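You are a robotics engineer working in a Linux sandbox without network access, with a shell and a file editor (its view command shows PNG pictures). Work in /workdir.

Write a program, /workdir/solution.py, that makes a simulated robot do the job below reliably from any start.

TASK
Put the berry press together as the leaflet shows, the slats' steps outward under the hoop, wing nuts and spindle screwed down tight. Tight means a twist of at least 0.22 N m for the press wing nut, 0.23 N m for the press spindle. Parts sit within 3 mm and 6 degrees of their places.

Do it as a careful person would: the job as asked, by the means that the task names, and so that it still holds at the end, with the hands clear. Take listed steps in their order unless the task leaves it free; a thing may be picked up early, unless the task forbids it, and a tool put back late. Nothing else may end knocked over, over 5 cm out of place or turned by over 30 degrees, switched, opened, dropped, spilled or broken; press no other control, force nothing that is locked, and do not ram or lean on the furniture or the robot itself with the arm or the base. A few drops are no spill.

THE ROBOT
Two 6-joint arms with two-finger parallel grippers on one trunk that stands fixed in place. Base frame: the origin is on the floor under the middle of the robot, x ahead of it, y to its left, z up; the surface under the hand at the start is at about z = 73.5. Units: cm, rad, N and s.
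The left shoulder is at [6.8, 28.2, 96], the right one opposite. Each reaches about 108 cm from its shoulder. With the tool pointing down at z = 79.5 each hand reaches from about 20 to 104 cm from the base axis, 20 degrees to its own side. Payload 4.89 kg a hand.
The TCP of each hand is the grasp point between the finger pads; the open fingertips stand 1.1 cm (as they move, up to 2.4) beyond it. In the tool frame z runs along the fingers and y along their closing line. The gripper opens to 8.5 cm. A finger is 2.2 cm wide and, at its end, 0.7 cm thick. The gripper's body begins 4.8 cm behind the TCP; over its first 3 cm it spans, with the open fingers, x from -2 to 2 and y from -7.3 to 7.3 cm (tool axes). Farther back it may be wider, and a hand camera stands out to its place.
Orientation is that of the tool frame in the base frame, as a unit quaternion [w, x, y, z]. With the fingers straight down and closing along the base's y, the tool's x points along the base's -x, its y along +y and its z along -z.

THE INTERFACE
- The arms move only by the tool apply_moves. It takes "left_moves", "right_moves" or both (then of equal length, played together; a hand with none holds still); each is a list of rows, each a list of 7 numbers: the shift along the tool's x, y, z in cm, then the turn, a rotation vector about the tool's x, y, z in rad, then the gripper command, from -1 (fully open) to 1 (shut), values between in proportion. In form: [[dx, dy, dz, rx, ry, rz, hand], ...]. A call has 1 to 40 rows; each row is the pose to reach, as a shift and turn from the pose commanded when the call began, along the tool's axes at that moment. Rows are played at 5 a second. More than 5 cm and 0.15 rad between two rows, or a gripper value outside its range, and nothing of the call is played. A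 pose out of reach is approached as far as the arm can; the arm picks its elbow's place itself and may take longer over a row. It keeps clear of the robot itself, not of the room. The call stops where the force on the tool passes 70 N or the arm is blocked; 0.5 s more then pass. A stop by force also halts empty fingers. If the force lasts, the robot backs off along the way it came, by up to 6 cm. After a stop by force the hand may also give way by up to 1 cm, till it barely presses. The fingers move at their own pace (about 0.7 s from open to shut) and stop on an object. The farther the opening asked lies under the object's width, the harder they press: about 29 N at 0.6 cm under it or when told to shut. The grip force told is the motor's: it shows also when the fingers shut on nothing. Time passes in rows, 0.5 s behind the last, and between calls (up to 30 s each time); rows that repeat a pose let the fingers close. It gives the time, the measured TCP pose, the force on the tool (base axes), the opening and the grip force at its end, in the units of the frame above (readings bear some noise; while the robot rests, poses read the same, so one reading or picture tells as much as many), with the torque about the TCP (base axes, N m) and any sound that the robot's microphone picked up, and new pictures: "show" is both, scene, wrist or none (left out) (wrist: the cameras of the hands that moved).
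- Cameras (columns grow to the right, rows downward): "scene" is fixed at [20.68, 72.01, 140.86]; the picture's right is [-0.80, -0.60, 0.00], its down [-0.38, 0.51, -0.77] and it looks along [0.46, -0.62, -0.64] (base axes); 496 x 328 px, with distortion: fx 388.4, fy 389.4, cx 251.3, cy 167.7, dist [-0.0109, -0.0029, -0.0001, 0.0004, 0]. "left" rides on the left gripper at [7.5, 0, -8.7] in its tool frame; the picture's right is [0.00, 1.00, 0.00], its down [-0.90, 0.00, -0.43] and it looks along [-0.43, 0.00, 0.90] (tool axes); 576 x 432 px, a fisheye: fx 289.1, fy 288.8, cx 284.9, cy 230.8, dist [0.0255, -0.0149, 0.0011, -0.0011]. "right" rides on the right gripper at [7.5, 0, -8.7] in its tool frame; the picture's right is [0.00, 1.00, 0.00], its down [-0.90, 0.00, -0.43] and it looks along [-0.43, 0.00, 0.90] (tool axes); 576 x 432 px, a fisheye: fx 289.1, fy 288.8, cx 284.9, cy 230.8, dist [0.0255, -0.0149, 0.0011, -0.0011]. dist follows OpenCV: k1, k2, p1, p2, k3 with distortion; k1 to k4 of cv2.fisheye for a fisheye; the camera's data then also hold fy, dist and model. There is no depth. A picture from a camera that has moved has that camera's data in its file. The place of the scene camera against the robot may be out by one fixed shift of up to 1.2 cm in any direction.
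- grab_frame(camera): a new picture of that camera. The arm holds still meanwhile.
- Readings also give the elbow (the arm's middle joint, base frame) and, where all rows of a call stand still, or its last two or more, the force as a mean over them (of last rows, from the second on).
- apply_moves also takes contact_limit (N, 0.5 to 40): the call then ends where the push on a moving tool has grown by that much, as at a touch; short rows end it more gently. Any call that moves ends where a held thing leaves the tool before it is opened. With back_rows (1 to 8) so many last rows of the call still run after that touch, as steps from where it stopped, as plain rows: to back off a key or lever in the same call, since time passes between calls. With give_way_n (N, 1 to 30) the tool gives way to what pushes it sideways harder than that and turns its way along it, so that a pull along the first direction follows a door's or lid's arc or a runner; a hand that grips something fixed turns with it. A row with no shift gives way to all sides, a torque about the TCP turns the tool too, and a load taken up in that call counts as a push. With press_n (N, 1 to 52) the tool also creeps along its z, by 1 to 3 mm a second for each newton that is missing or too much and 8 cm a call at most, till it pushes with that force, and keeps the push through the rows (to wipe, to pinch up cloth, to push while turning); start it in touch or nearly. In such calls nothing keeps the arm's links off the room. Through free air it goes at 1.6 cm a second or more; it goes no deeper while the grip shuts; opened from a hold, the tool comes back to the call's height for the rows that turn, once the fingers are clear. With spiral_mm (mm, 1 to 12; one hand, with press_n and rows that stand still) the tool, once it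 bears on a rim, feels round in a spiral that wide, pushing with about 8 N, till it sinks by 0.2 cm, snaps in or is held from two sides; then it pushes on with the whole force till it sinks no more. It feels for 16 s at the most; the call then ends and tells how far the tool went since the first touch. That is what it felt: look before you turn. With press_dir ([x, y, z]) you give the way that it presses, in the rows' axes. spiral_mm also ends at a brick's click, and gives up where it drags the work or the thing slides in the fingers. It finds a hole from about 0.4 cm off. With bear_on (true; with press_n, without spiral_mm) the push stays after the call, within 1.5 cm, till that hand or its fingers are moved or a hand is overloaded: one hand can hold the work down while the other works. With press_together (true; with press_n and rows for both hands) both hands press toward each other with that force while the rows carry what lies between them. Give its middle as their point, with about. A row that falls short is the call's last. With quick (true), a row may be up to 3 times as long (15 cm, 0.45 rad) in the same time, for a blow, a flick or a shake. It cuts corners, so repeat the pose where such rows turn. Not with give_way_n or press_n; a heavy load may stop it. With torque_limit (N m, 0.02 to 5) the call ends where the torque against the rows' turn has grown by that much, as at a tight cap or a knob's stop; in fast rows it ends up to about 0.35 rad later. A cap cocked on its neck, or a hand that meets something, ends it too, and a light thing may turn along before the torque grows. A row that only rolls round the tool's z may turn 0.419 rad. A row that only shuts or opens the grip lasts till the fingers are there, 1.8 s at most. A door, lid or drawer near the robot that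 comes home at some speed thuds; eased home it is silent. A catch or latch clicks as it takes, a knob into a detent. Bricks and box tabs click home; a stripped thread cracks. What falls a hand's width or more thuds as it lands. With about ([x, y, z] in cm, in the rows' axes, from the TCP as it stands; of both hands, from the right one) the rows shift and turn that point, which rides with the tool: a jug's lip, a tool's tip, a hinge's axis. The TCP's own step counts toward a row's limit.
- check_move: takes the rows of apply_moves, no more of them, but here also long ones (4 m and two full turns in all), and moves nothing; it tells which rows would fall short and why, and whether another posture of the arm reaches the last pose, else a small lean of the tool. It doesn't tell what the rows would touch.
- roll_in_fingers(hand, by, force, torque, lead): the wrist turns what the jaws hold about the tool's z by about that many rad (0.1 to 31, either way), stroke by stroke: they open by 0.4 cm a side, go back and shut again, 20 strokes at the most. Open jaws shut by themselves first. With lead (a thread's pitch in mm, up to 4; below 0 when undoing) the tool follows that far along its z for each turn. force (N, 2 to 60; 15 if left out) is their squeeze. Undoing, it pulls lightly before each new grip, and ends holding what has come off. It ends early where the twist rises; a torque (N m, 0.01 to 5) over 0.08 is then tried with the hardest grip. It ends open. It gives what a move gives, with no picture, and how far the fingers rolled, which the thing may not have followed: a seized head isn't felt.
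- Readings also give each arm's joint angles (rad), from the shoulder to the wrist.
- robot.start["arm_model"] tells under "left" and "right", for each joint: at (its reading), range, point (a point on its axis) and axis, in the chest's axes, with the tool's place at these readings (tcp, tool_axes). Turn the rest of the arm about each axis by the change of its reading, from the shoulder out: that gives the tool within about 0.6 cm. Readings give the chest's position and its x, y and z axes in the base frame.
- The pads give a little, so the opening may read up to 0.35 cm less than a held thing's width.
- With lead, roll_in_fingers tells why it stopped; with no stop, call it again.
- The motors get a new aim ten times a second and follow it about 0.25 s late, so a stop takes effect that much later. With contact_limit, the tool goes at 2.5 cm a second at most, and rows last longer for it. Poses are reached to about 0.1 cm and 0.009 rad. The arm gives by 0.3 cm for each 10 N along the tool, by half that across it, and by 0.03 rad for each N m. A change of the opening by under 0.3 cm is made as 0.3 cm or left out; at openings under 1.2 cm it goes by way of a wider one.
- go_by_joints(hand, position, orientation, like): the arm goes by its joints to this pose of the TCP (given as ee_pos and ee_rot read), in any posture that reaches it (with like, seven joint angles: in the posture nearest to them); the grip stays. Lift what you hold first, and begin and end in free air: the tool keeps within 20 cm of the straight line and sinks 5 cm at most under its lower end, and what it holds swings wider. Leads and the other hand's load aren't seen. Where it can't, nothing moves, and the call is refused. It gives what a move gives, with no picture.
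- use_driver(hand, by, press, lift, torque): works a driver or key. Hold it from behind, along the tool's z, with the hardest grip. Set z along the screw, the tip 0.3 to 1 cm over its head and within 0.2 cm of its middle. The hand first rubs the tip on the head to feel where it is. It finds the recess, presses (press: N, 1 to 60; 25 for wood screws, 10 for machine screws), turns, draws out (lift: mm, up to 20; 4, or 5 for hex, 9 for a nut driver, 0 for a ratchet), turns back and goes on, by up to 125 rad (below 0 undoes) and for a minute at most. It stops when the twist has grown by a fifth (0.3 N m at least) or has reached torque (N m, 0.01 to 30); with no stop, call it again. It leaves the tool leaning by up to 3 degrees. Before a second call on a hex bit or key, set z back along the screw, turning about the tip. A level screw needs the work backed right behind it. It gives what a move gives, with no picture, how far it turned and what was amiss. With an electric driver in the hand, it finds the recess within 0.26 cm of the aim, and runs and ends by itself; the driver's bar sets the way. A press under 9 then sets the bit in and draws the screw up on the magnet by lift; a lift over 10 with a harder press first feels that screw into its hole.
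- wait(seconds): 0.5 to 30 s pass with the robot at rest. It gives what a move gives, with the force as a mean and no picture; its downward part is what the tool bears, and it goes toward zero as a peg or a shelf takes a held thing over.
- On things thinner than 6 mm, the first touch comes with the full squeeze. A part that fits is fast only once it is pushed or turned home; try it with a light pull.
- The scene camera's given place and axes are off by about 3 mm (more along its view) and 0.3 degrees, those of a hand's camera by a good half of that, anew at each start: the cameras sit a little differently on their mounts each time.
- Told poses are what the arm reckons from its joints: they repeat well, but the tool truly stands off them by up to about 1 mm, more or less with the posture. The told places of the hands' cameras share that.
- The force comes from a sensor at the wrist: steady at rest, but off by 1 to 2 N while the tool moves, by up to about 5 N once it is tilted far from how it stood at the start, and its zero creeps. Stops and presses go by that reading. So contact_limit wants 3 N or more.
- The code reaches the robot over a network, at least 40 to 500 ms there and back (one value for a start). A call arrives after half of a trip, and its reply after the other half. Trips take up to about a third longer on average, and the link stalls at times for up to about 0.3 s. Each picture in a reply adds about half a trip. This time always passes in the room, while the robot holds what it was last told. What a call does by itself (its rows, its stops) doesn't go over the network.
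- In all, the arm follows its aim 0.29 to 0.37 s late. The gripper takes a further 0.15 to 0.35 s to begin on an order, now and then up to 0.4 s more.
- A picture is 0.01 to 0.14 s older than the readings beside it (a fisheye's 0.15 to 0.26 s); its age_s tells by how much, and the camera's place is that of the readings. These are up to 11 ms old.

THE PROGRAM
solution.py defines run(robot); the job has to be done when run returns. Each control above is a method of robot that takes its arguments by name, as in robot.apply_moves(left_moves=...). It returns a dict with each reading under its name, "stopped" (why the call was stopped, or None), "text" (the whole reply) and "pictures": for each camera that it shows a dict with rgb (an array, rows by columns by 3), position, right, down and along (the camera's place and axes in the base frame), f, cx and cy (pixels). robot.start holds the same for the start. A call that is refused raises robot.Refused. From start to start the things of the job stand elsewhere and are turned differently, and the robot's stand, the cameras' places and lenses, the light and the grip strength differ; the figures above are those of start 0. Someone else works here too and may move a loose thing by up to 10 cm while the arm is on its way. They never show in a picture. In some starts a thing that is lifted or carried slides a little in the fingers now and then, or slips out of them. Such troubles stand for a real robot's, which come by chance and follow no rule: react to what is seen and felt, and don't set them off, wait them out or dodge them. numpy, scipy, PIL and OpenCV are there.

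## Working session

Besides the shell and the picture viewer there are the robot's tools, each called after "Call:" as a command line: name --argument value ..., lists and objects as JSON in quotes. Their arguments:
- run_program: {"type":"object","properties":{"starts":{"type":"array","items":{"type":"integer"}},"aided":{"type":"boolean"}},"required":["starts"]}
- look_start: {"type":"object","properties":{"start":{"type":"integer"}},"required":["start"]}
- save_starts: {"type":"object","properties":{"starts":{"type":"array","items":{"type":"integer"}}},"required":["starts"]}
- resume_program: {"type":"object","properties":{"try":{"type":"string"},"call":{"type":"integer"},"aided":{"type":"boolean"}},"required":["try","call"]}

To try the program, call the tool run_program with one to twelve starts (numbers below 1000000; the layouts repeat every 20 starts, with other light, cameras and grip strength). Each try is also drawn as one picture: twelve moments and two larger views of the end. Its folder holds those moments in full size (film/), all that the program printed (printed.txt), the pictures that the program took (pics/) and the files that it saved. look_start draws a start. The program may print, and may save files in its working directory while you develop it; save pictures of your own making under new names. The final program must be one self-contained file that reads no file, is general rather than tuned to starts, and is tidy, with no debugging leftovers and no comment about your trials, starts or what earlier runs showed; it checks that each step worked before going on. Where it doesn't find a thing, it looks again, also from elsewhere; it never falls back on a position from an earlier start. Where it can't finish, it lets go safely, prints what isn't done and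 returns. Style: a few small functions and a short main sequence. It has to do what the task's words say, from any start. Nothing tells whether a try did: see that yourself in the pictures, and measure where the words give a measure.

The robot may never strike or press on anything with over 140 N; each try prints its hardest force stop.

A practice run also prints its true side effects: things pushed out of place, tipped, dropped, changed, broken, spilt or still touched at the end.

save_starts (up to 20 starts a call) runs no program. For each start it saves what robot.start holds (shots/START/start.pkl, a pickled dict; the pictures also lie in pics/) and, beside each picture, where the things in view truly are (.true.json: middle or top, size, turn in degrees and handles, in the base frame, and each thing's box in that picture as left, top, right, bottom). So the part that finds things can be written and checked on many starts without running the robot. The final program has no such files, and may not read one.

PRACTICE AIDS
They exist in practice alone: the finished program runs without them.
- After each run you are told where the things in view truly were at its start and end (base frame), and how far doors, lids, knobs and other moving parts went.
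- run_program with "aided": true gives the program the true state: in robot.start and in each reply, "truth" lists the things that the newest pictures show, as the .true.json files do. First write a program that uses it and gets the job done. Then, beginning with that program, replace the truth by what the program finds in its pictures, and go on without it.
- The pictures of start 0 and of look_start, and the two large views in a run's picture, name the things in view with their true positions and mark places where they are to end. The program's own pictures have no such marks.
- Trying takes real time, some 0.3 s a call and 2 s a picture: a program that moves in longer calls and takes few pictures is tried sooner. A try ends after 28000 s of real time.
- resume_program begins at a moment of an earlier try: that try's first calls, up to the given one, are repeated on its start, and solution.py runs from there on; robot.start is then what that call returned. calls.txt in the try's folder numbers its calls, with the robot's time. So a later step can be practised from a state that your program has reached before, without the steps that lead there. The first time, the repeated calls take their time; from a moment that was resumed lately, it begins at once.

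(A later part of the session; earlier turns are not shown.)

```bash
cd /workdir && cat src/i_job.py src/debug.py build.py resume.py
```

```text
# ---------------------------------------------------------------- the job

def stopovers(bench, part, attitudes, but=None):
    """Free places on the mat before the base where the part can be put down, turned like one of the attitudes."""
    frames = []
    for attitude in attitudes:
        rest = moved(attitude, -put(attitude, part.shape.heart))
        rest = moved(rest, -Z * put(rest, part.shape.points)[:, 2].min())
        frames += [pose([-15, y, 0]) @ turn @ rest for y in (-8, 0, 8) for turn in around(8)]
    return [bench.mat @ frame for frame in frames if put(frame, part.shape.points)[:, 0].min() > -21
            and gap_to(bench.bodies(but), put(bench.mat @ frame, part.shape.points[::5])) > 1]


def standing_places(bench, part, but=None):
    """Where the part can be stood up: the spindle loosely in the beam, the others on the mat.
    The squat ones also right themselves from a lean."""
    if part is SPINDLE:
        return [bench.base @ pose(Z * 12.5) @ turn for turn in around(16)]
    leans = {NUT: both_ways(X * 0.5), PLUNGER: both_ways(Y * 0.5)}.get(part, [])
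    return stopovers(bench, part, [np.eye(4)] + [pose(turn=lean) for lean in leans], but)


def lying_places(bench, part, frame, but=None):
    """Where the part can be laid in the open: a wing nut on the side of its hub, the others turned as they are."""
    return stopovers(bench, part, NUT.alike(NUT.falls[0]) if part is NUT else [frame], but)


def set_down(bench, arm):
    """Puts the held part down, standing if it can be."""
    load, part = arm.load, arm.load.part
    cost, target = best_target(bench, arm, load, arm.opening, standing_places(bench, part), bench.bodies())
    if cost > 30:
        targets = lying_places(bench, part, arm.tool @ load.frame)
        cost, target = best_target(bench, arm, load, arm.opening, targets, bench.bodies())
    DBG('set down', part.name, cost, target)
    if cost == np.inf:
        raise Trouble(f"there is no room to put the {part.name} down")
    seat = target @ inv(load.frame)
    if target[2, 3] > bench.base[2, 3] + 10:
        seat = enter(bench, arm, inv(bench.base) @ target, 2.8)
    else:
        bench.travel(arm, moved(seat, Z * 2))
    any(lower(arm, seat, -1, force) < 0.3 for force in (3, 4))
    frame = arm.tool @ load.frame
    bench.loose.append(Thing(part, frame if lean_of(frame) > 0.7 else pose(target[:3, 3], Z * yaw_of(frame))))
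    let_go(arm)


def plan_fetch(bench, part, place):
    """Plans to take a part straight to its place, else to stand it up first, else to shift it into the open.
    Gives the plan, and whether it leads to the place."""
    things = [thing for thing in bench.loose if thing.part is part]
    if not things:
        raise Trouble(f"no {part.name} was found")
    direct = plan_carry(bench, things, part.holds, [bench.base @ place @ turn for turn in around(4 if part.lead else part.turns)])
    plan, holds = direct, [*part.holds, *part.spare_holds]
    for thing in things:
        if plan[0] > 10:
            plan = cheapest([plan, plan_carry(bench, [thing], holds, standing_places(bench, part, thing), 8)])
        if plan[0] > 25:
            plan = cheapest([plan, plan_carry(bench, [thing], holds, lying_places(bench, part, thing.frame, thing), 20)])
    DBG('PLAN', part.name, plan[0], plan is direct, plan[1] and plan[1].side, *plan[4:])
    if plan[0] > 70:
        raise Trouble(f"no hand gets at the {part.name}")
    return plan[1:], plan is direct


def fetch(bench, part, place, depth):
    """Gets a part into a hand that can fit it; gives that arm."""
    for _ in range(6):
        (arm, thing, frame, hold, width), is_direct = plan_fetch(bench, part, place)
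        if sight(bench, arm, thing, frame, hold, width):
            grasp(bench, arm, thing, hold, width)
            if not (is_direct and is_started(bench, arm, place, depth)):
                lift(bench, arm)
            if is_direct:
                return arm
            set_down(bench, arm)
    raise Trouble(f"no hand gets a good hold of the {part.name}")


def do_step(bench, step):
    part, place, depth = STEPS[step]
    arm = fetch(bench, part, place, depth)
    if part.lead:
        screw_down(bench, arm, place, depth)
    else:
        target = best_target(bench, arm, arm.load, arm.opening, part.alike(bench.base @ place), bench.bodies())[1]
        if is_started(bench, arm, place, depth):
            target = min(part.alike(target), key=lambda frame: norm(offset(frame, arm.tool @ arm.load.frame)))
        (work_hoop_down if part is HOOP else insert)(bench, arm, inv(bench.base) @ target, depth)
    let_go(arm)
    bench.fitted[step], views = place, [arm.look()]
    bench.refresh_base(views, arm)
    if not check_place(bench, step, views) and not check_place(bench, step, bench.changes(bench.view_press())):
        raise Trouble(f"the {part.name} does not sit in its place")


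def free_hands(bench):
    for arm in bench.arms:
        if arm.load:
            set_down(bench, arm)
        elif arm.width == 0:
            let_go(arm)


def get_bearings(bench):
    bench.find_base()
    for arm in bench.arms:
        bench.calibrate(arm)
    bench.mat = bench.base
    bench.first_areas = [bench.view_press(), *bench.view_mat()]
    bench.survey(bench.first_areas)
    bench.stands = [(STANDS[thing.part], thing.frame) for thing in bench.loose if thing.part in STANDS]


def take_stock(bench):
    """After a trouble: sees anew what sits on the press, and where the other parts lie."""
    free_hands(bench)
    press = bench.view_press()
    views, suspects = bench.changes(press), [STEPS[bench.open_steps()[0]][0]]
    if suspects == [HOOP] and likeliest(bench.perched(HOOP, views))[1] < 0.3:
        suspects.append(SLAT)
    for step, (part, _, _) in enumerate(STEPS):
        if part is HOOP or part in suspects and not part.lead:
            check_place(bench, step, views)
    if bench.open_steps():
        bench.survey([press, *bench.view_mat()])


def run(robot):
    bench = Bench(robot)
    for _ in range(16):
        try:
            take_stock(bench) if bench.first_areas else get_bearings(bench)
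            for step in bench.open_steps():
                do_step(bench, step)
            check_place(bench, HOOP_STEP, bench.changes(bench.view_press()))
        except (Trouble, robot.Refused) as trouble:
            print(f"Trouble: {trouble}")
            DBG('TROUBLE', trouble)
        if not bench.open_steps() or bench.vain_searches > 3:
            break
    try:
        free_hands(bench)
        for arm in bench.arms:
            bench.park(arm)
    except (Trouble, robot.Refused) as trouble:
        print(f"Trouble: {trouble}")
    missing = [STEPS[step][0].name for step in bench.open_steps()]
    print(f"Not fitted: {', '.join(missing)}." if missing else "The press is put together.")



import pickle, time, traceback
np.set_printoptions(precision=2, suppress=True, linewidth=220)
_LOG, _VIEWS, _STATES, _N = [], [], {}, {'calls': 0, 't': 0, 'truth': None, 'bench': None}
def _fmt(x):
    if isinstance(x, np.ndarray) and x.shape == (4, 4):
        return f"{x[:3,3].round(2)}r{np.degrees(Rotation.from_matrix(x[:3,:3]).as_euler('ZYX')).round(1)}"
    if isinstance(x, np.ndarray) and x.shape == (6,): return f"{x[:3].round(2)}d{np.degrees(x[3:]).round(1)}"
    if isinstance(x, (float, np.floating)): return f"{x:.2f}"
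    return str(x)
def DBG(*a):
    line = f"c{_N['calls']} v{len(_VIEWS)-1} " + ' '.join(' '.join(map(_fmt, a)).split()).replace('[ ', '[').replace(' ]', ']')
    open('log.txt', 'a').write(line + '\n')
def _state(b):
    names = {v: k for k, v in globals().items() if isinstance(v, Part)}
    return dict(base=b.base.tolist(), mat=None if b.mat is None else b.mat.tolist(), fitted={k: f.tolist() for k, f in b.fitted.items()},
                stands=[('SLAT' if s is STANDS[SLAT] else 'PILLAR', f.tolist()) for s, f in b.stands], loose=[(names[t.part], t.frame.tolist()) for t in b.loose],
                arms=[dict(mount=a.mount.tolist(), width=a.width, aim=a.aim.tolist(), load=a.load and (names[a.load.part], a.load.frame.tolist())) for a in b.arms])
def _restore(b, s):
    b.base = np.array(s['base']); b.mat = np.array(s.get('mat') or s['base'])
    b.fitted = {k: np.array(f) for k, f in (s['fitted'].items() if isinstance(s['fitted'], dict) else enumerate(f for _, f in s['fitted']))}
    b.stands = [(STANDS[globals()[n]], np.array(f)) for n, f in s.get('stands', [])]
    b.loose = [Thing(globals()[n], np.array(f)) for n, f in s['loose']]
    for a, d in zip(b.arms, s['arms']):
        a.mount[:] = d['mount']; a.width = d['width']; a.aim = np.array(d['aim'])
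        a.load = d['load'] and Thing(globals()[d['load'][0]], np.array(d['load'][1]))
class _Spy:
    def __init__(s, robot): s._r = robot; s.start = robot.start; s.Refused = robot.Refused
    def __getattr__(s, name):
        def call(**kw):
            b = _N['bench']
            if b is not None and getattr(b, 'base', None) is not None: _STATES[_N['calls']] = _state(b)
            r = getattr(s._r, name)(**kw)
            _N['calls'] += 1
            if r.get('truth'): _N['truth'] = r['truth']
            if name != 'grab_frame':
                extra = [l for l in r['text'].splitlines() if not l.startswith(('t:', 'left_', 'right_', 'chest', 'left joints', 'right joints')) and 'changed by as much as was asked' not in l]
                if extra: DBG('TEXT', extra)
                side = 'left' if 'left_moves' in kw or kw.get('hand') == 'left' else 'right'
                open('calls_log.txt', 'a').write(f"c{_N['calls']} t{r.get('t')} {name} {side} n{len(kw.get(side+'_moves', []))} { {k: v for k, v in kw.items() if 'moves' not in k} } p{r.get(side+'_ee_pos')} q{r.get(side+'_joint angles', [0])[-1]} f{r.get(side+'_contact_force')} m{r.get(side+'_moment')} o{r.get(side+'_opening')} g{r.get(side+'_finger_force')} {(r.get('stopped') or '')[:70]}\n")
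            return r
        return call
_look = Arm.look
def _look2(self):
    v = _look(self)
    _VIEWS.append(dict(side=self.side, told=v.told, tool=v.tool, opening=self.opening, mount=self.mount, call=_N['calls']))
    return v
Arm.look = _look2
_init = Bench.__init__
def _init2(self, robot): _N['bench'] = self; _init(self, robot)
Bench.__init__ = _init2
_main = run
def run(robot):
    t = time.time(); c = time.process_time()
    try: _main(_Spy(robot))
    except Exception: DBG('CRASH', traceback.format_exc()); raise
    finally:
        DBG('END real', time.time() - t, 'cpu', time.process_time() - c)
        if _N['bench'] is not None and getattr(_N['bench'], 'base', None) is not None: _STATES[_N['calls']] = _state(_N['bench'])
        pickle.dump(dict(views=_VIEWS, states=_STATES), open('dbg.pkl', 'wb'))
import sys,glob
mode=sys.argv[1]
s=''.join(open(f).read() for f in sorted(glob.glob('/workdir/src/[a-z]_*.py')))
if mode=='final':
    s=''.join(l for l in s.splitlines(True) if not l.strip().startswith('DBG(')).rstrip()+'\n'
else:
    s+=open('/workdir/src/debug.py').read()
    for f in sys.argv[2:]: s+=open(f).read()
compile(s,'solution.py','exec')
open('/workdir/solution.py','w').write(s); print(len(s.splitlines()),'lines')
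"""python3 resume.py TRY CALL body.py : builds a dev solution that restores the bench state and runs body (def main(bench))"""
import sys,pickle,subprocess
d,call,body=sys.argv[1],int(sys.argv[2]),sys.argv[3]
S=pickle.load(open(f'/workdir/runs/{d}/dbg.pkl','rb'))['states']
st=S[max(k for k in S if k<=call)]
open('/tmp/_x.py','w').write(f"\n_ST={st!r}\n"+open(body).read()+f"\ndef _main(robot):\n    _N['calls']={call}\n    bench=Bench(robot); _restore(bench,_ST); main(bench)\n")
subprocess.run(['python3','/workdir/build.py','dev','/tmp/_x.py'])
```

```bash
cd /workdir && cat src/c_vision.py src/d_find.py; cat dev.py | head -80; nproc
```

```text
# ---------------------------------------------------------------- seeing

GRAIN = 7.0


class View:
    """A picture of a hand camera, with the camera's pose and the hand that blocks part of it."""

    def __init__(self, picture, tool, opening, mount):
        self.rgb = cv2.GaussianBlur(picture["rgb"].astype(np.float32), (0, 0), 0.6)
        self.focal = np.array([picture["f"], picture["fy"]])
        self.centre = np.array([picture["cx"], picture["cy"]])
        self.dist = np.r_[1, picture["dist"]][::-1]
        self.told = pose(picture["position"])
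        axes = np.array([picture["right"], picture["down"], picture["along"]]).T
        self.told[:3, :3] = Rotation.from_matrix(axes).as_matrix()
        self.tool, self.hand, self.mount = tool, hand_shape(opening), mount
        self.earlier, self.gain = None, 1.0

    def since(self, earlier):
        """This view, set against an earlier one from the same place."""
        view = copy.copy(self)
        view.earlier, view.gain = earlier, np.median((self.rgb + 1) / (earlier.rgb + 1), (0, 1))
        return view

    @property
    def camera(self):
        return self.told @ pose(self.mount[:3], self.mount[3:])

    def pixels(self, points):
        local = put(inv(self.camera), points)
        angle = np.arctan2(norm(local[..., :2]), local[..., 2])
        radius = angle * np.polyval(self.dist, np.minimum(angle, 1.4) ** 2)
        return unit(local[..., :2]) * radius[..., None] * self.focal + self.centre

    def colours(self, pixels):
        pixels = np.ascontiguousarray(pixels, np.float32)
        flat = cv2.remap(self.rgb, pixels.reshape(len(pixels), -1, 2), None, cv2.INTER_LINEAR)
        return flat.reshape(*pixels.shape[:-1], 3)

    def novelty(self, points):
        """From 0 to 1, how surely each point looks different than in the earlier view; without one, 1."""
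        if self.earlier is None:
            return np.ones(points.shape[:-1], np.float32)
        now, then = (view.colours(view.pixels(points)) for view in (self, self.earlier))
        return np.clip(norm(now - self.gain * then) / (1.5 * GRAIN) - 1, 0, 1)

    def shows(self, points, blockers=()):
        pixels = self.pixels(points)
        seen = np.all((pixels > 4) & (pixels < np.array(self.rgb.shape[1::-1]) - 5), 1)
        seen &= norm((pixels - self.centre) / self.focal) < 1.04
        for shape, frame in [(self.hand, self.tool), *blockers]:
            seen[seen] = ~shape.hides(frame, self.camera[:3, 3], points[seen])
        return seen

    def match(self, shape, frame, reach, blockers=()):
        """For each visible edge sample: its place, its normal in the picture, and the distance
        (pixels) and the weight of the likeliest edge along that normal."""
        points, directions = shape.edges(frame, self.camera[:3, 3])
        seen = self.shows(points, blockers)
        points, directions = points[seen], directions[seen]
        if not len(points):
            return points, np.zeros((0, 2)), np.zeros(0), np.zeros(0)
        pixels = self.pixels(points)
        along = unit(self.pixels(points + 0.01 * directions) - pixels)
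        normals = along[:, ::-1] * [1, -1]
        steps = np.arange(-reach - 1.5, reach + 1.6, 0.5)
        line = pixels[:, None] + steps[:, None] * normals[:, None]
        profile = sum(self.colours(line + k * along[:, None]) for k in (-1.2, 0, 1.2)) / 3
        slope = norm(profile[:, 3:] - profile[:, :-3]) / 1.5
        steps = (steps[3:] + steps[:-3])[1:-1] / 2
        before, here, after = slope[:, :-2], slope[:, 1:-1], slope[:, 2:]
        peaks = np.where((here >= before) & (here > after), here, 0)
        best = np.arange(len(points)), np.argmax(peaks * np.exp(-(steps / reach) ** 2), 1)
        bend = np.minimum(before[best] - 2 * here[best] + after[best], -1e-6)
        shift = np.clip(0.25 * (before[best] - after[best]) / bend, -0.25, 0.25)
        trust = peaks[best] ** 2 / (peaks[best] ** 2 + GRAIN ** 2)
        return points, normals, steps[best[1]] + shift, trust * norm(directions) / norm(directions).mean()


def edge_equations(view, shape, frame, pivot, reach, blockers=()):
    """How the edges' misses change as the body moves about the pivot, and as the camera moves."""
    points, normals, misses, weights = view.match(shape, frame, reach, blockers)
    pixels, columns = view.pixels(points), []
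    rates = np.stack([np.sum((view.pixels(points + 0.01 * axis) - pixels) * normals, 1) / 0.01
                      for axis in (X, Y, Z)], 1)
    for axes, sign in ((pivot, 1), (view.camera, -1)):
        columns += [sign * rates @ axes[:3, :3], sign * np.cross(points - axes[:3, 3], rates) @ axes[:3, :3]]
    return np.hstack(columns), misses, weights


def robust_step(equations, state, slack, reach):
    """A least-squares step that ignores stray edges; also gives the share of edges that agree."""
    rows, misses, weights = (np.concatenate(column) for column in zip(*equations))
    rows, step, stiffness = rows[:, :len(state)], np.zeros(len(state)), np.diag(4 / np.square(slack))
    for scale in (reach, reach / 2, reach / 3, reach / 4):
        weighted = rows.T * weights / (1 + ((misses - rows @ step) / scale) ** 2) ** 2
        step = np.linalg.solve(weighted @ rows + stiffness, weighted @ misses - stiffness @ state)
    agreeing = weights * np.exp(-((misses - rows @ step) / 1.2) ** 2)
    return state + step, agreeing.sum() / (len(agreeing) + 5)


def fit(shape, guess, views, slack, blockers=(), pivot=None, retries=0):
    """Moves a model from the guess onto its edges in the views; gives the pose and a score.
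    slack tells how far it may be shifted along, and turned about, each axis of the pivot.
    Retries start anew from poses round the best one so far."""
    if pivot is None:
        pivot = pose(put(guess, shape.heart))

    def placed(state):
        return pivot @ pose(state[:3], state[3:]) @ inv(pivot) @ guess

    def settle(state):
        for reach in (6, 4, 3, 2, 2):
            equations = [edge_equations(view, shape, placed(state), pivot @ pose(state[:3]), reach, blockers)
                         for view in views]
            state, score = robust_step(equations, state, slack, reach)
        return state, score

    state, score = settle(np.zeros(6))
    hops = [hop for hop, room in zip(np.diag([0.45] * 3 + [0.14] * 3), slack) if room > hop.sum() / 2]
    for _ in range(retries if hops else 0):
        other, better = max((settle(state + sign * hop) for hop in hops for sign in (1, -1)), key=lambda s: s[1])
        if better < score + 0.02:
            break
        state, score = other, better
    return placed(state), score


def fit_mount(views, guess):
    """Finds how the camera sits on the hand, from views of the base and of the open finger pads."""
    pads = Shape(*[Prism(rect(-1.12, 1.12, 4.25, 4.915), tip_reach(8.5) - 3.75, tip_reach(8.5), turn, 0.1)
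                   for turn in around(2)])
    frame, state = guess, np.r_[np.zeros(6), views[0].mount]
    for reach in (10, 8, 6, 4, 3, 2, 2):
        equations = [edge_equations(view, BASE.shape, frame, frame, reach) for view in views]
        for view in views if reach < 6 else ():
            rows, misses, weights = edge_equations(view, pads, view.tool, view.tool, 2 * reach)
            equations.append((rows * np.repeat([0, 1], 6), misses, weights / 4))
        state, score = robust_step(equations, state, [2, 2, 2, 1e-4, 1e-4, 0.3] + [0.3] * 3 + [0.005] * 3, reach)
        frame, views[0].mount[:] = guess @ pose(state[:3], state[3:6]), state[6:]
    return frame, score


CELL = 0.2
LEVEL, ASLANT = [1, 1, 0.03, 0.005, 0.005, 0.3], [1, 1, 0.6, 0.15, 0.15, 0.3]


def top_map(view, corner, size, z):
    """The view laid out on a level plane: colours, novelty, edge directions (as doubled angles), visibility."""
    x, y = np.mgrid[:size[0], :size[1]] * CELL
    points = np.stack([x + corner[0], y + corner[1], np.full(size, z)], -1)
    rgb = view.colours(view.pixels(points))
    coarse = points[::4, ::4]
    seen = view.shows(coarse.reshape(-1, 3)).reshape(coarse.shape[:2]).astype(np.float32)
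    dx, dy = np.gradient(rgb, axis=(0, 1))
    lines = np.stack([(dy * dy - dx * dx).sum(-1), -2 * (dx * dy).sum(-1)], -1)
    lines = cv2.GaussianBlur(lines / (norm(lines)[..., None] + 14 ** 2), (0, 0), 0.7)
    return rgb, view.novelty(points), lines.astype(np.float32), cv2.resize(seen, size[::-1])


def gathered(image, points, weights):
    """At each cell, the weighted mean of the image over a pattern of points round that cell."""
    cells = np.round(points[:, :2] / CELL).astype(int)
    half = np.abs(cells).max(0)
    kernel = np.zeros(2 * half + 1, np.float32)
    np.add.at(kernel, tuple((cells + half).T), weights)
    return cv2.filter2D(image, -1, kernel, borderType=cv2.BORDER_CONSTANT)


def is_apart(part, frame, others):
    """Whether the part could lie there without being inside one of the other bodies."""
    return (gap_to(others, put(frame, [part.shape.heart])) > 0.3
            and gap_to(others, put(frame, part.shape.points[::9])) > -0.6)


def likeness(part, rest, views, corner, size):
    """At each cell, how well the resting part's outline from above and its colours show, and at what turn."""
    points, directions = part.shape.edges(rest, np.array([0.01, 0.02, 500]))
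    spots = put(rest, [spot for spot, _ in part.spots])
    heights = np.r_[points[:, 2], spots[:, 2]]
    layers = np.round((heights - heights.max()) / 0.9)
    lines, paints = {}, {}
    for layer in set(layers):
        maps = [top_map(view, corner, size, corner[2] + heights[layers == layer].mean()) for view in views]
        cover = np.maximum(sum(seen for *_, seen in maps), 1)
        lines[layer] = sum(found * (seen / cover)[..., None] for *_, found, seen in maps)
        for colour in {colour for _, colour in part.spots}:
            paints[layer, colour] = sum(colour(rgb) * new * seen for rgb, new, _, seen in maps) / cover
    best, best_yaw = np.zeros(size, np.float32), np.zeros(size)
    turns = part.turns if lean_of(rest) < 0.1 else 1
    for yaw in np.arange(0, 2 * PI / turns, min(0.26, 1.0 / norm(points[:, :2]).max())):
        turn, outline, paint = pose(turn=Z * yaw), 0, 0
        doubled = (put(turn, directions) @ [1, 1j, 0]) ** 2 / norm(directions) / norm(directions).sum()
        for layer in set(layers[:len(points)]):
            chosen = layers[:len(points)] == layer
            for k, weights in enumerate((doubled.real, doubled.imag)):
                outline += gathered(lines[layer][..., k], put(turn, points[chosen]), weights[chosen])
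        for spot, layer, (_, colour) in zip(put(turn, spots), layers[len(points):], part.spots):
            paint += np.roll(paints[layer, colour], -np.round(spot[:2] / CELL).astype(int), (0, 1))
        score = outline * (paint / len(spots)) ** 2
        best_yaw[score > best] = yaw
        best = np.maximum(best, score)
    return best, best_yaw


def likely_poses(part, rest, area, others):
    """Where in the area the resting part shows best."""
    views, middle, extent = area
    corner, size = middle - [*extent, 0], tuple(int(2 * e / CELL) for e in extent)
    best, best_yaw = likeness(part, rest, views, corner, size)
    peaks = np.argwhere((best == cv2.dilate(best, np.ones((5, 5)))) & (best > 0.03))
    frames = [pose(corner + [*(peak * CELL), 0], Z * best_yaw[tuple(peak)]) @ rest
              for peak in peaks[np.argsort(-best[tuple(peaks.T)])[:150]]]
    return [frame for frame in frames if is_apart(part, frame, others)]


def colour_share(part, frame, views, blockers=()):
    """The share of the part's visible spots that have their colour, and are new."""
    spots, shares = put(frame, [spot for spot, _ in part.spots]), []
    for view in views:
        found = zip(part.spots, view.colours(view.pixels(spots)), view.novelty(spots), view.shows(spots, blockers))
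        shares += [colour(rgb) * new for (_, colour), rgb, new, seen in found if seen]
    return np.mean(shares) if shares else 0.0


def weakest_share(part, frame, views, blockers):
    """The share of the part's edges that show, in the direction where that is least."""
    shown, whole = np.zeros((2, 2)), 2 * np.eye(2)
    for view in views:
        rows, misses, weights = edge_equations(view, part.shape, frame, np.eye(4), 2, blockers)
        normals = unit(rows[:, :2])
        shown += normals.T * weights * np.exp(-(misses / 1.2) ** 2) @ normals
        whole += normals.T @ normals
    return np.linalg.eigvals(np.linalg.solve(whole, shown)).real.min()


def ranked(fits):
    return sorted(fits, key=lambda entry: -entry[1])


def likeliest(fits):
    return ranked(fits)[0]


def locate(part, guess, views, blockers=(), retries=0):
    """The part's pose near a guess, and a score from its edges and colours. A slat is tried each way round.
    What stands on its foot is taken to stand level."""
    stands = lean_of(guess) < 0.03 and part not in (HOOP, BEAM, SPINDLE)
    slack = LEVEL if stands else ASLANT
    frame, score = fit(part.shape, guess, views, slack, blockers, retries=retries)
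    if part is SLAT:
        frame, score = likeliest(fit(part.shape, end @ turn, views, slack, blockers, retries=min(retries, 1))
                                 for end in part.either_end(frame) for turn in around(2))
    score = min(score, weakest_share(part, frame, views, blockers) + 0.15)
    return frame, score * colour_share(part, frame, views, blockers)


def detect(part, rests, area, count=1, others=()):
    """Places clear of the other bodies where the part shows in one of these resting poses, as (pose, score),
    the best first. The area is given by its views, its middle and its half sides."""
    views, kept, heart = area[0], [], part.shape.heart
    guesses = [guess for rest in rests for guess in likely_poses(part, rest, area, others)[:1 + 4 * count]]
    for frame, score in ranked(locate(part, guess, views, others) for guess in guesses):
        if score > 0.2 and len(kept) <= count and all(norm(put(frame, heart) - put(k, heart)) > 2.2 for k, _ in kept):
            frame, score = locate(part, frame, views, others, retries=3)
            kept.append((frame, score * is_apart(part, frame, others)))
    return ranked(kept)


import glob,os,sys,json,pickle,time
from vis import load,mont,plane,grid
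for f in sorted(glob.glob('/workdir/src/[a-z]_*.py')): exec(compile(open(f).read(),f,'exec'))
np.set_printoptions(precision=3,suppress=True,linewidth=200)
CAM={'left':[7.45,0.025,-8.79],'right':[7.53,-0.16,-8.655]}
def mkview(path,opening=8.5,mount=None):
    c=load(path); side='left' if 'left' in os.path.basename(path) else 'right'
    v=View(c,np.eye(4),opening,np.zeros(6) if mount is None else mount)
    M=pose(CAM[side]); M[:3,:3]=np.array([[0,1,0],[-0.9029,0,-0.4299],[-0.4299,0,0.9029]]).T
    v.tool=v.told@inv(M); v.raw=c; return v
def overlay(v,items,blockers=(),size=500,margin=12,draw=True):
    pts=[]
    for sh,fr in items:
        p,_=sh.edges(fr,v.camera[:3,3]); pts.append(v.pixels(p[v.shows(p,blockers)]))
    px=np.vstack(pts)
    if not len(px): return np.zeros((size,size,3),np.uint8)
    c=(px.min(0)+px.max(0))/2; s=size/((px.max(0)-px.min(0)).max()+2*margin)
    im=cv2.warpAffine(np.clip(v.rgb,0,255).astype(np.uint8),np.array([[-s,0,size/2+s*c[0]],[0,-s,size/2+s*c[1]]]),(size,size),flags=cv2.INTER_CUBIC)
    if draw:
        for q in (c-px)*s+size/2: cv2.circle(im,(int(q[0]*16),int(q[1]*16)),14,(0,255,60),-1,cv2.LINE_AA,4)
    return im
def measure(make,par,frame,views,slack,free=None,blockers=(),calibrate=False,reaches=(4,3,2,2,2,1.5,1.5)):
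    """fit shape parameters together with the pose"""
    par=dict(par); free=free or list(par); guess=frame
    for reach in reaches:
        sh=make(**par); A=[];B=[];W=[]
        dS=[]
        for k in free:
            for e in (1e-4,-1e-4):
                s2=make(**{**par,k:par[k]+e}).samples
                if len(s2)==len(sh.samples): dS.append((s2[:,0]-sh.samples[:,0])/e); break
        from scipy.spatial import cKDTree
        tree=cKDTree(sh.samples[:,0])
        for v in views:
            rows,m,w=edge_equations(v,sh,frame,pose(frame[:3,3]),reach,blockers)
            idx=tree.query(put(inv(frame),v.match(sh,frame,reach,blockers)[0]))[1]
            A.append(np.c_[rows,np.stack([np.sum(rows[:,:3]*(d[idx]@frame[:3,:3].T),1) for d in dS],1)]);B.append(m);W.append(w)
        A=np.vstack(A);B=np.concatenate(B);W=np.concatenate(W)
        K=np.diag(np.r_[slack,np.array([.3]*3+[.006]*3)*(1 if calibrate else 1e-4),[0.3]*len(free)]**-2.)
        gone=np.r_[offset(guess,frame),views[0].mount*calibrate,np.zeros(len(free))];x=np.zeros(len(K))
        for sc in (reach,reach/2,reach/3,reach/4):
            Wt=A.T*W/(1+((B-A@x)/sc)**2)**2; x=np.linalg.solve(Wt@A+K,Wt@B-K@gone)
        frame=moved(frame,x[:3],x[3:6]); views[0].mount+=x[6:12]*calibrate
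        for k,d in zip(free,x[12:]): par[k]+=d
    print({k:round(float(v),3) for k,v in par.items()},show(frame),'mount',views[0].mount)
    return par,frame
def show(f): return f"{f[:3,3].round(2)} rot {np.degrees(Rotation.from_matrix(f[:3,:3]).as_euler('ZYX')).round(1)}"
def DBG(*a): print(*[show(x) if isinstance(x,np.ndarray) and x.shape==(4,4) else x for x in a])
class Run:
    """a dev try: views and states by index"""
    def __init__(s,d):
        s.d=d; D=pickle.load(open(glob.glob(d+'/**/dbg.pkl',recursive=True)[0],'rb')); s.views,s.states=D['views'],D['states']
        s.files=[f for f in sorted(glob.glob(d+'/pics/*.png'),key=lambda f:int(os.path.basename(f).split('_')[0])) if 'scene' not in f][-len(s.views):]
    def view(s,i):
        m=s.views[i]; c=load(s.files[i]); assert np.allclose(c['position'],m['told'][:3,3],atol=.02)
        v=View(c,m['tool'],m['opening'],m['mount']); v.raw=c; return v
    def bench(s,call):
        st=s.states[max(k for k in s.states if k<=call)]; b=fake_bench(0)
        _restore(b,st)
        return b
def fake_bench(i):
    class R: start=pickle.load(open(f'/workdir/shots/{i}/start.pkl','rb'))
    return Bench(R)
_d=open('/workdir/src/debug.py').read(); exec(_d[_d.index('def _restore'):_d.index('class _Spy')])
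2
```

```bash
cd /workdir && python3 build.py dev
```

```text
1364 lines
```

Call:
run_program --starts '[6,19,7,9]'

```text
start 6: the program ran to its end; ended at 1430 s after 600 calls; force stops 0; side effects: none; picture: runs/036_start6/film.png
truly, at the start (base frame, cm): berry press base middle [56.9, 8.8, 82.5], turned -91.0 degrees; basket slat middle [58.7, 48.3, 78.6], turned 179.0 degrees; basket slat middle [58.6, 41.5, 78.6], turned 179.0 degrees; basket slat middle [58.5, 34.7, 78.6], turned 179.0 degrees; basket slat middle [58.4, 27.9, 78.6], turned 179.0 degrees; basket slat middle [66.2, 48.2, 78.6], turned 179.0 degrees; basket slat middle [66.1, 41.4, 78.6], turned 179.0 degrees; basket slat middle [66.0, 34.6, 78.6], turned 179.0 degrees; basket slat middle [65.9, 27.8, 78.6], turned 179.0 degrees; basket hoop middle [48.6, 34.3, 75.6], turned -19.0 degrees; pressing plunger middle [61.8, -9.2, 77.5], turned 160.0 degrees; press pillar middle [64.5, -23.3, 79.4], turned -91.0 degrees; press pillar middle [64.4, -30.3, 79.4], turned -91.0 degrees; press beam middle [41.6, -19.9, 76.6], turned -91.0 degrees; press wing nut middle [55.1, -23.5, 75.4], turned -121.0 degrees; press wing nut middle [47.8, -21.2, 75.4], turned 102.0 degrees
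truly, at the end (base frame, cm): berry press base middle [56.6, 8.6, 82.5], turned -89.0 degrees; basket slat middle [57.6, 13.3, 81.2], turned 90.0 degrees; basket slat middle [62.3, 8.7, 81.3], turned 2.0 degrees; basket slat middle [54.5, 5.3, 81.2], turned -134.0 degrees; basket slat middle [53.0, 8.5, 81.3], turned -179.0 degrees; basket slat middle [57.7, 4.1, 81.3], turned -89.0 degrees; basket slat middle [60.9, 5.4, 81.3], turned -44.0 degrees; basket slat middle [60.9, 12.0, 81.2], turned 47.0 degrees; basket slat middle [54.4, 12.0, 81.2], turned 135.0 degrees; basket hoop middle [57.5, 8.7, 84.6], turned -87.0 degrees; pressing plunger middle [57.7, 8.6, 81.5], turned 174.0 degrees; press pillar middle [57.8, -0.2, 82.0], turned -43.0 degrees; press pillar middle [57.6, 17.4, 82.0], turned -44.0 degrees; press beam middle [57.8, 8.6, 88.4], turned -89.0 degrees; press wing nut middle [57.8, -0.1, 90.0], turned 62.0 degrees; press wing nut middle [57.6, 17.5, 90.0], turned -48.0 degrees
Trouble: the spindle is not where it was
Trouble: no spindle was found
Trouble: no spindle was found
Trouble: no spindle was found
Trouble: no spindle was found
Not fitted: spindle.

start 19: the program ran to its end; ended at 1488 s after 639 calls; force stops 0; side effects: none; picture: runs/036_start19/film.png
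truly, at the start (base frame, cm): berry press base middle [71.2, -9.8, 82.5], turned -92.0 degrees; basket slat middle [73.6, 29.7, 78.6], turned 178.0 degrees; basket slat middle [73.4, 22.9, 78.6], turned 178.0 degrees; basket slat middle [73.2, 16.1, 78.6], turned 178.0 degrees; basket slat middle [72.9, 9.3, 78.6], turned 178.0 degrees; basket slat middle [81.1, 29.4, 78.6], turned 178.0 degrees; basket slat middle [80.9, 22.6, 78.6], turned 178.0 degrees; basket slat middle [80.7, 15.8, 78.6], turned 178.0 degrees; basket slat middle [80.4, 9.0, 78.6], turned 178.0 degrees; basket hoop middle [61.0, 12.2, 75.6], turned 111.0 degrees; pressing plunger middle [53.4, -16.7, 77.5], turned -145.0 degrees; press pillar middle [78.2, -42.0, 79.4], turned -92.0 degrees; press pillar middle [78.0, -49.0, 79.4], turned -92.0 degrees; press beam middle [56.6, -42.1, 76.6], turned -84.0 degrees; press wing nut middle [74.4, -27.0, 75.4], turned 86.0 degrees; press wing nut middle [69.0, -36.8, 75.4], turned -130.0 degrees
truly, at the end (base frame, cm): berry press base middle [70.8, -9.5, 82.5], turned -94.0 degrees; basket slat middle [76.6, -9.9, 81.2], turned -4.0 degrees; basket slat middle [68.4, -12.6, 81.2], turned -140.0 degrees; basket slat middle [75.0, -13.1, 81.2], turned -48.0 degrees; basket slat middle [71.5, -14.2, 81.2], turned -95.0 degrees; basket slat middle [72.4, -5.0, 81.3], turned 84.0 degrees; basket slat middle [75.5, -6.6, 81.2], turned 42.0 degrees; basket slat middle [68.9, -6.1, 81.2], turned 130.0 degrees; basket slat middle [67.3, -9.2, 81.2], turned 175.0 degrees; basket hoop middle [71.9, -9.6, 84.6], turned 86.0 degrees; pressing plunger middle [71.8, -9.5, 81.5], turned -147.0 degrees; press pillar middle [71.2, -18.4, 82.0], turned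 -93.0 degrees; press pillar middle [72.7, -0.8, 82.0], turned -93.0 degrees; press beam middle [72.0, -9.6, 88.4], turned 86.0 degrees; press wing nut middle [71.3, -18.4, 90.0], turned 149.0 degrees; press wing nut middle [72.6, -0.8, 90.0], turned -20.0 degrees
Trouble: row 1 steps farther than a row can; nothing moved
The press is put together.

start 7: the program ran to its end; ended at 2415 s after 944 calls; force stops 0; side effects: none; picture: runs/036_start7/film.png
truly, at the start (base frame, cm): berry press base middle [71.4, -3.5, 82.5], turned -90.0 degrees; basket slat middle [72.5, 36.0, 78.6], turned 180.0 degrees; basket slat middle [72.5, 29.2, 78.6], turned 180.0 degrees; basket slat middle [72.5, 22.4, 78.6], turned 180.0 degrees; basket slat middle [72.5, 15.6, 78.6], turned 180.0 degrees; basket slat middle [80.0, 36.0, 78.6], turned 180.0 degrees; basket slat middle [80.0, 29.2, 78.6], turned 180.0 degrees; basket slat middle [80.0, 22.4, 78.6], turned 180.0 degrees; basket slat middle [80.0, 15.6, 78.6], turned 180.0 degrees; basket hoop middle [60.0, 25.5, 75.9], turned 0.0 degrees; pressing plunger middle [80.7, -22.3, 77.5], turned -134.0 degrees; press pillar middle [79.5, -35.5, 79.4], turned -90.0 degrees; press pillar middle [79.5, -42.5, 79.4], turned -90.0 degrees; press beam middle [56.5, -32.5, 76.6], turned -90.0 degrees; press wing nut middle [74.8, -33.7, 75.4], turned -162.0 degrees; press wing nut middle [70.7, -22.3, 75.4], turned -133.0 degrees
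truly, at the end (base frame, cm): berry press base middle [71.3, -3.9, 82.5], turned -92.0 degrees; basket slat middle [72.5, 0.6, 81.3], turned 88.0 degrees; basket slat middle [77.0, -4.1, 81.2], turned -2.0 degrees; basket slat middle [68.9, -7.1, 81.2], turned -137.0 degrees; basket slat middle [67.7, -3.8, 81.2], turned 178.0 degrees; basket slat middle [72.2, -8.6, 81.2], turned -92.0 degrees; basket slat middle [75.5, -7.3, 81.2], turned -47.0 degrees; basket slat middle [75.7, -0.7, 81.3], turned 44.0 degrees; basket slat middle [69.2, -0.6, 81.2], turned 135.0 degrees; basket hoop middle [72.3, -4.1, 84.7], turned 89.0 degrees; pressing plunger middle [72.3, -4.0, 81.5], turned -104.0 degrees; press pillar middle [72.1, -12.7, 82.0], turned -97.0 degrees; press pillar middle [72.7, 4.8, 82.0], turned -43.0 degrees; press beam middle [72.3, -4.0, 88.4], turned 88.0 degrees; press wing nut middle [72.6, 4.8, 90.0], turned -18.0 degrees; press wing nut middle [72.1, -12.8, 90.0], turned -28.0 degrees
Trouble: the slat slipped out of the fingers
solution.py:1213: UserWarning: Gimbal lock detected. Setting third angle to zero since it is not possible to uniquely determine all angles.
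  DBG('PLAN', part.name, plan[0], plan is direct, plan[1] and plan[1].side, *plan[4:])
Trouble: the fingers missed the slat
Trouble: no hand gets a good hold of the slat
Trouble: no hand gets a good hold of the slat
Trouble: the slat is not where it was
Trouble: the slat slipped out of the fingers
Trouble: the beam does not go all the way down
Trouble: the beam slipped out of the fingers
Trouble: the wing nut slipped out of the fingers
Trouble: row 1 steps farther than a row can; nothing moved
The press is put together.

start 9: the program ran to its end; ended at 1999 s after 818 calls; force stops 0; side effects: none; picture: runs/036_start9/film.png
truly, at the start (base frame, cm): berry press base middle [56.7, -7.8, 82.5], turned -91.0 degrees; basket slat middle [58.2, 31.7, 78.6], turned 179.0 degrees; basket slat middle [58.1, 24.9, 78.6], turned 179.0 degrees; basket slat middle [58.1, 18.1, 78.6], turned 179.0 degrees; basket slat middle [58.0, 11.3, 78.6], turned 179.0 degrees; basket slat middle [65.7, 31.7, 78.6], turned 179.0 degrees; basket slat middle [65.6, 24.9, 78.6], turned 179.0 degrees; basket slat middle [65.6, 18.1, 78.6], turned 179.0 degrees; basket slat middle [65.5, 11.3, 78.6], turned 179.0 degrees; basket hoop middle [47.4, 27.0, 75.7], turned -149.0 degrees; pressing plunger middle [63.4, -28.3, 77.5], turned 171.0 degrees; press pillar middle [64.5, -39.8, 79.4], turned -91.0 degrees; press pillar middle [64.4, -46.8, 79.4], turned -91.0 degrees; press beam middle [43.6, -49.1, 76.0], turned 97.0 degrees; press wing nut middle [53.1, -35.5, 75.4], turned 15.0 degrees; press wing nut middle [54.3, -40.3, 75.4], turned -162.0 degrees
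truly, at the end (base frame, cm): berry press base middle [56.7, -7.4, 82.5], turned -91.0 degrees; basket slat middle [57.9, -2.7, 81.2], turned 89.0 degrees; basket slat middle [62.4, -7.5, 81.2], turned -1.0 degrees; basket slat middle [54.5, -10.6, 81.2], turned -135.0 degrees; basket slat middle [53.2, -7.3, 81.2], turned 178.0 degrees; basket slat middle [57.7, -12.0, 81.3], turned -92.0 degrees; basket slat middle [61.0, -10.7, 81.2], turned -46.0 degrees; basket slat middle [61.2, -4.2, 81.2], turned 44.0 degrees; basket slat middle [54.6, -4.0, 81.2], turned 134.0 degrees; basket hoop middle [57.8, -7.3, 84.6], turned -91.0 degrees; pressing plunger middle [57.6, -7.4, 81.5], turned -173.0 degrees; press pillar middle [57.6, -16.1, 82.0], turned -91.0 degrees; press pillar middle [58.0, 1.4, 82.0], turned -10.0 degrees; press beam middle [57.8, -7.3, 88.4], turned -92.0 degrees; press wing nut middle [57.6, -16.2, 90.0], turned 154.0 degrees; press wing nut middle [58.0, 1.4, 90.0], turned -1.0 degrees
Trouble: the slat slipped out of the fingers
Trouble: the slat does not go all the way down
Trouble: the beam slipped out of the fingers
Trouble: the beam does not go all the way down
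The press is put together.
```

```bash
cd /workdir && for s in 6 19 7 9; do tail -1 runs/036_start$s/log.txt; done; grep -n "spindle" runs/036_start6/log.txt | cut -c1-220 | head -30; grep -n -B6 -A4 "TROUBLE" runs/036_start19/log.txt | cut -c1-200
```

```text
c600 v151 END real 2339.48 cpu 387.02
c638 v132 END real 2480.95 cpu 179.43
c943 v267 END real 3768.34 cpu 1123.57
c818 v171 END real 3446.27 cpu 309.49
9:c40 v18 survey spindle [0.63]
12:c40 v18 survey spindle's cup [0.81, 0.19, 0.0]
308:c496 v108 PLAN spindle 16.52 False left [-0.39 -1.51 5.82]r[-104.3 51.6 -180.] 2.50
310:c501 v110 sight spindle left [63.9 -34.29 76.05]r[88.8 -1.9 -95.1] [0.07 -0.19 -0.08]d[1.9 1.3 -0.1] 0.64
314:c506 v111 set down spindle 3.25 [57.7 8.62 86.76]r[-89.4 0. 0.]
325:c516 v113 PLAN spindle -0.05 True left [0. 0. 8.84]r[0. 0. 180.] 1.60
326:c520 v115 sight spindle left [57.26 8.97 87.08]r[91.2 -6.9 8.4] [-0.44 0.35 0.32]d[6.8 8.5 0.9] 0.00
327:c520 v115 TROUBLE the spindle is not where it was
330:c539 v124 survey spindle []
331:c539 v124 strays spindle [0.35, 0.07, 0.0]
332:c539 v124 survey spindle's cup [0.77, 0.34, 0.25]
333:c539 v124 TROUBLE no spindle was found
336:c559 v133 survey spindle []
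337:c559 v133 strays spindle [0.31, 0.25, 0.18, 0.06, 0.0, 0.0]
338:c559 v133 survey spindle's cup [0.74, 0.32, 0.24]
339:c559 v133 TROUBLE no spindle was found
342:c579 v142 survey spindle []
343:c579 v142 strays spindle [0.33, 0.32, 0.02, 0.0, 0.0]
344:c579 v142 survey spindle's cup [0.77, 0.0, 0.0]
345:c579 v142 TROUBLE no spindle was found
348:c599 v151 survey spindle []
349:c599 v151 strays spindle [0.38, 0.05, 0.0, 0.0]
350:c599 v151 survey spindle's cup [0.77, 0.3, 0.28]
351:c599 v151 TROUBLE no spindle was found
351-c554 v117 stroke 1.91 1.86 [7.3 2.1 1.3] [-0.19 -0.16 0.06] 1.61
352-c559 v117 stroke 1.61 1.64 [3.5 -0.6 2.4] [-0.22 -0.29 0.05] 1.61
353-c564 v117 stroke 1.31 1.32 [4.5 -5.8 1.8] [-0.18 -0.22 0.07] 1.61
354-c569 v117 stroke 1.01 1.08 [1.1 -11.1 2.3] [-0.26 -0.18 0.08] 1.61
355-c574 v117 stroke 0.71 0.71 [-7.1 -9. 1.3] [-0.22 0.09 0.1] 1.61
356-c579 v117 stroke 0.41 0.53 [-8. 4.7 2.1] [0.05 0.29 0.05] 1.61
357:c581 v117 TROUBLE row 1 steps farther than a row can; nothing moved
358-c587 v120 base [-0.43 0.07 0.]d[0. -0. -1.4] 0.68
359-c587 v120 placed 8 hoop [-0.04 -0.06 -0.03] 1.55 0.47 0.85
360-c601 v126 survey spindle []
361-c601 v126 strays spindle [0.51, 0.25, 0.07]
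```

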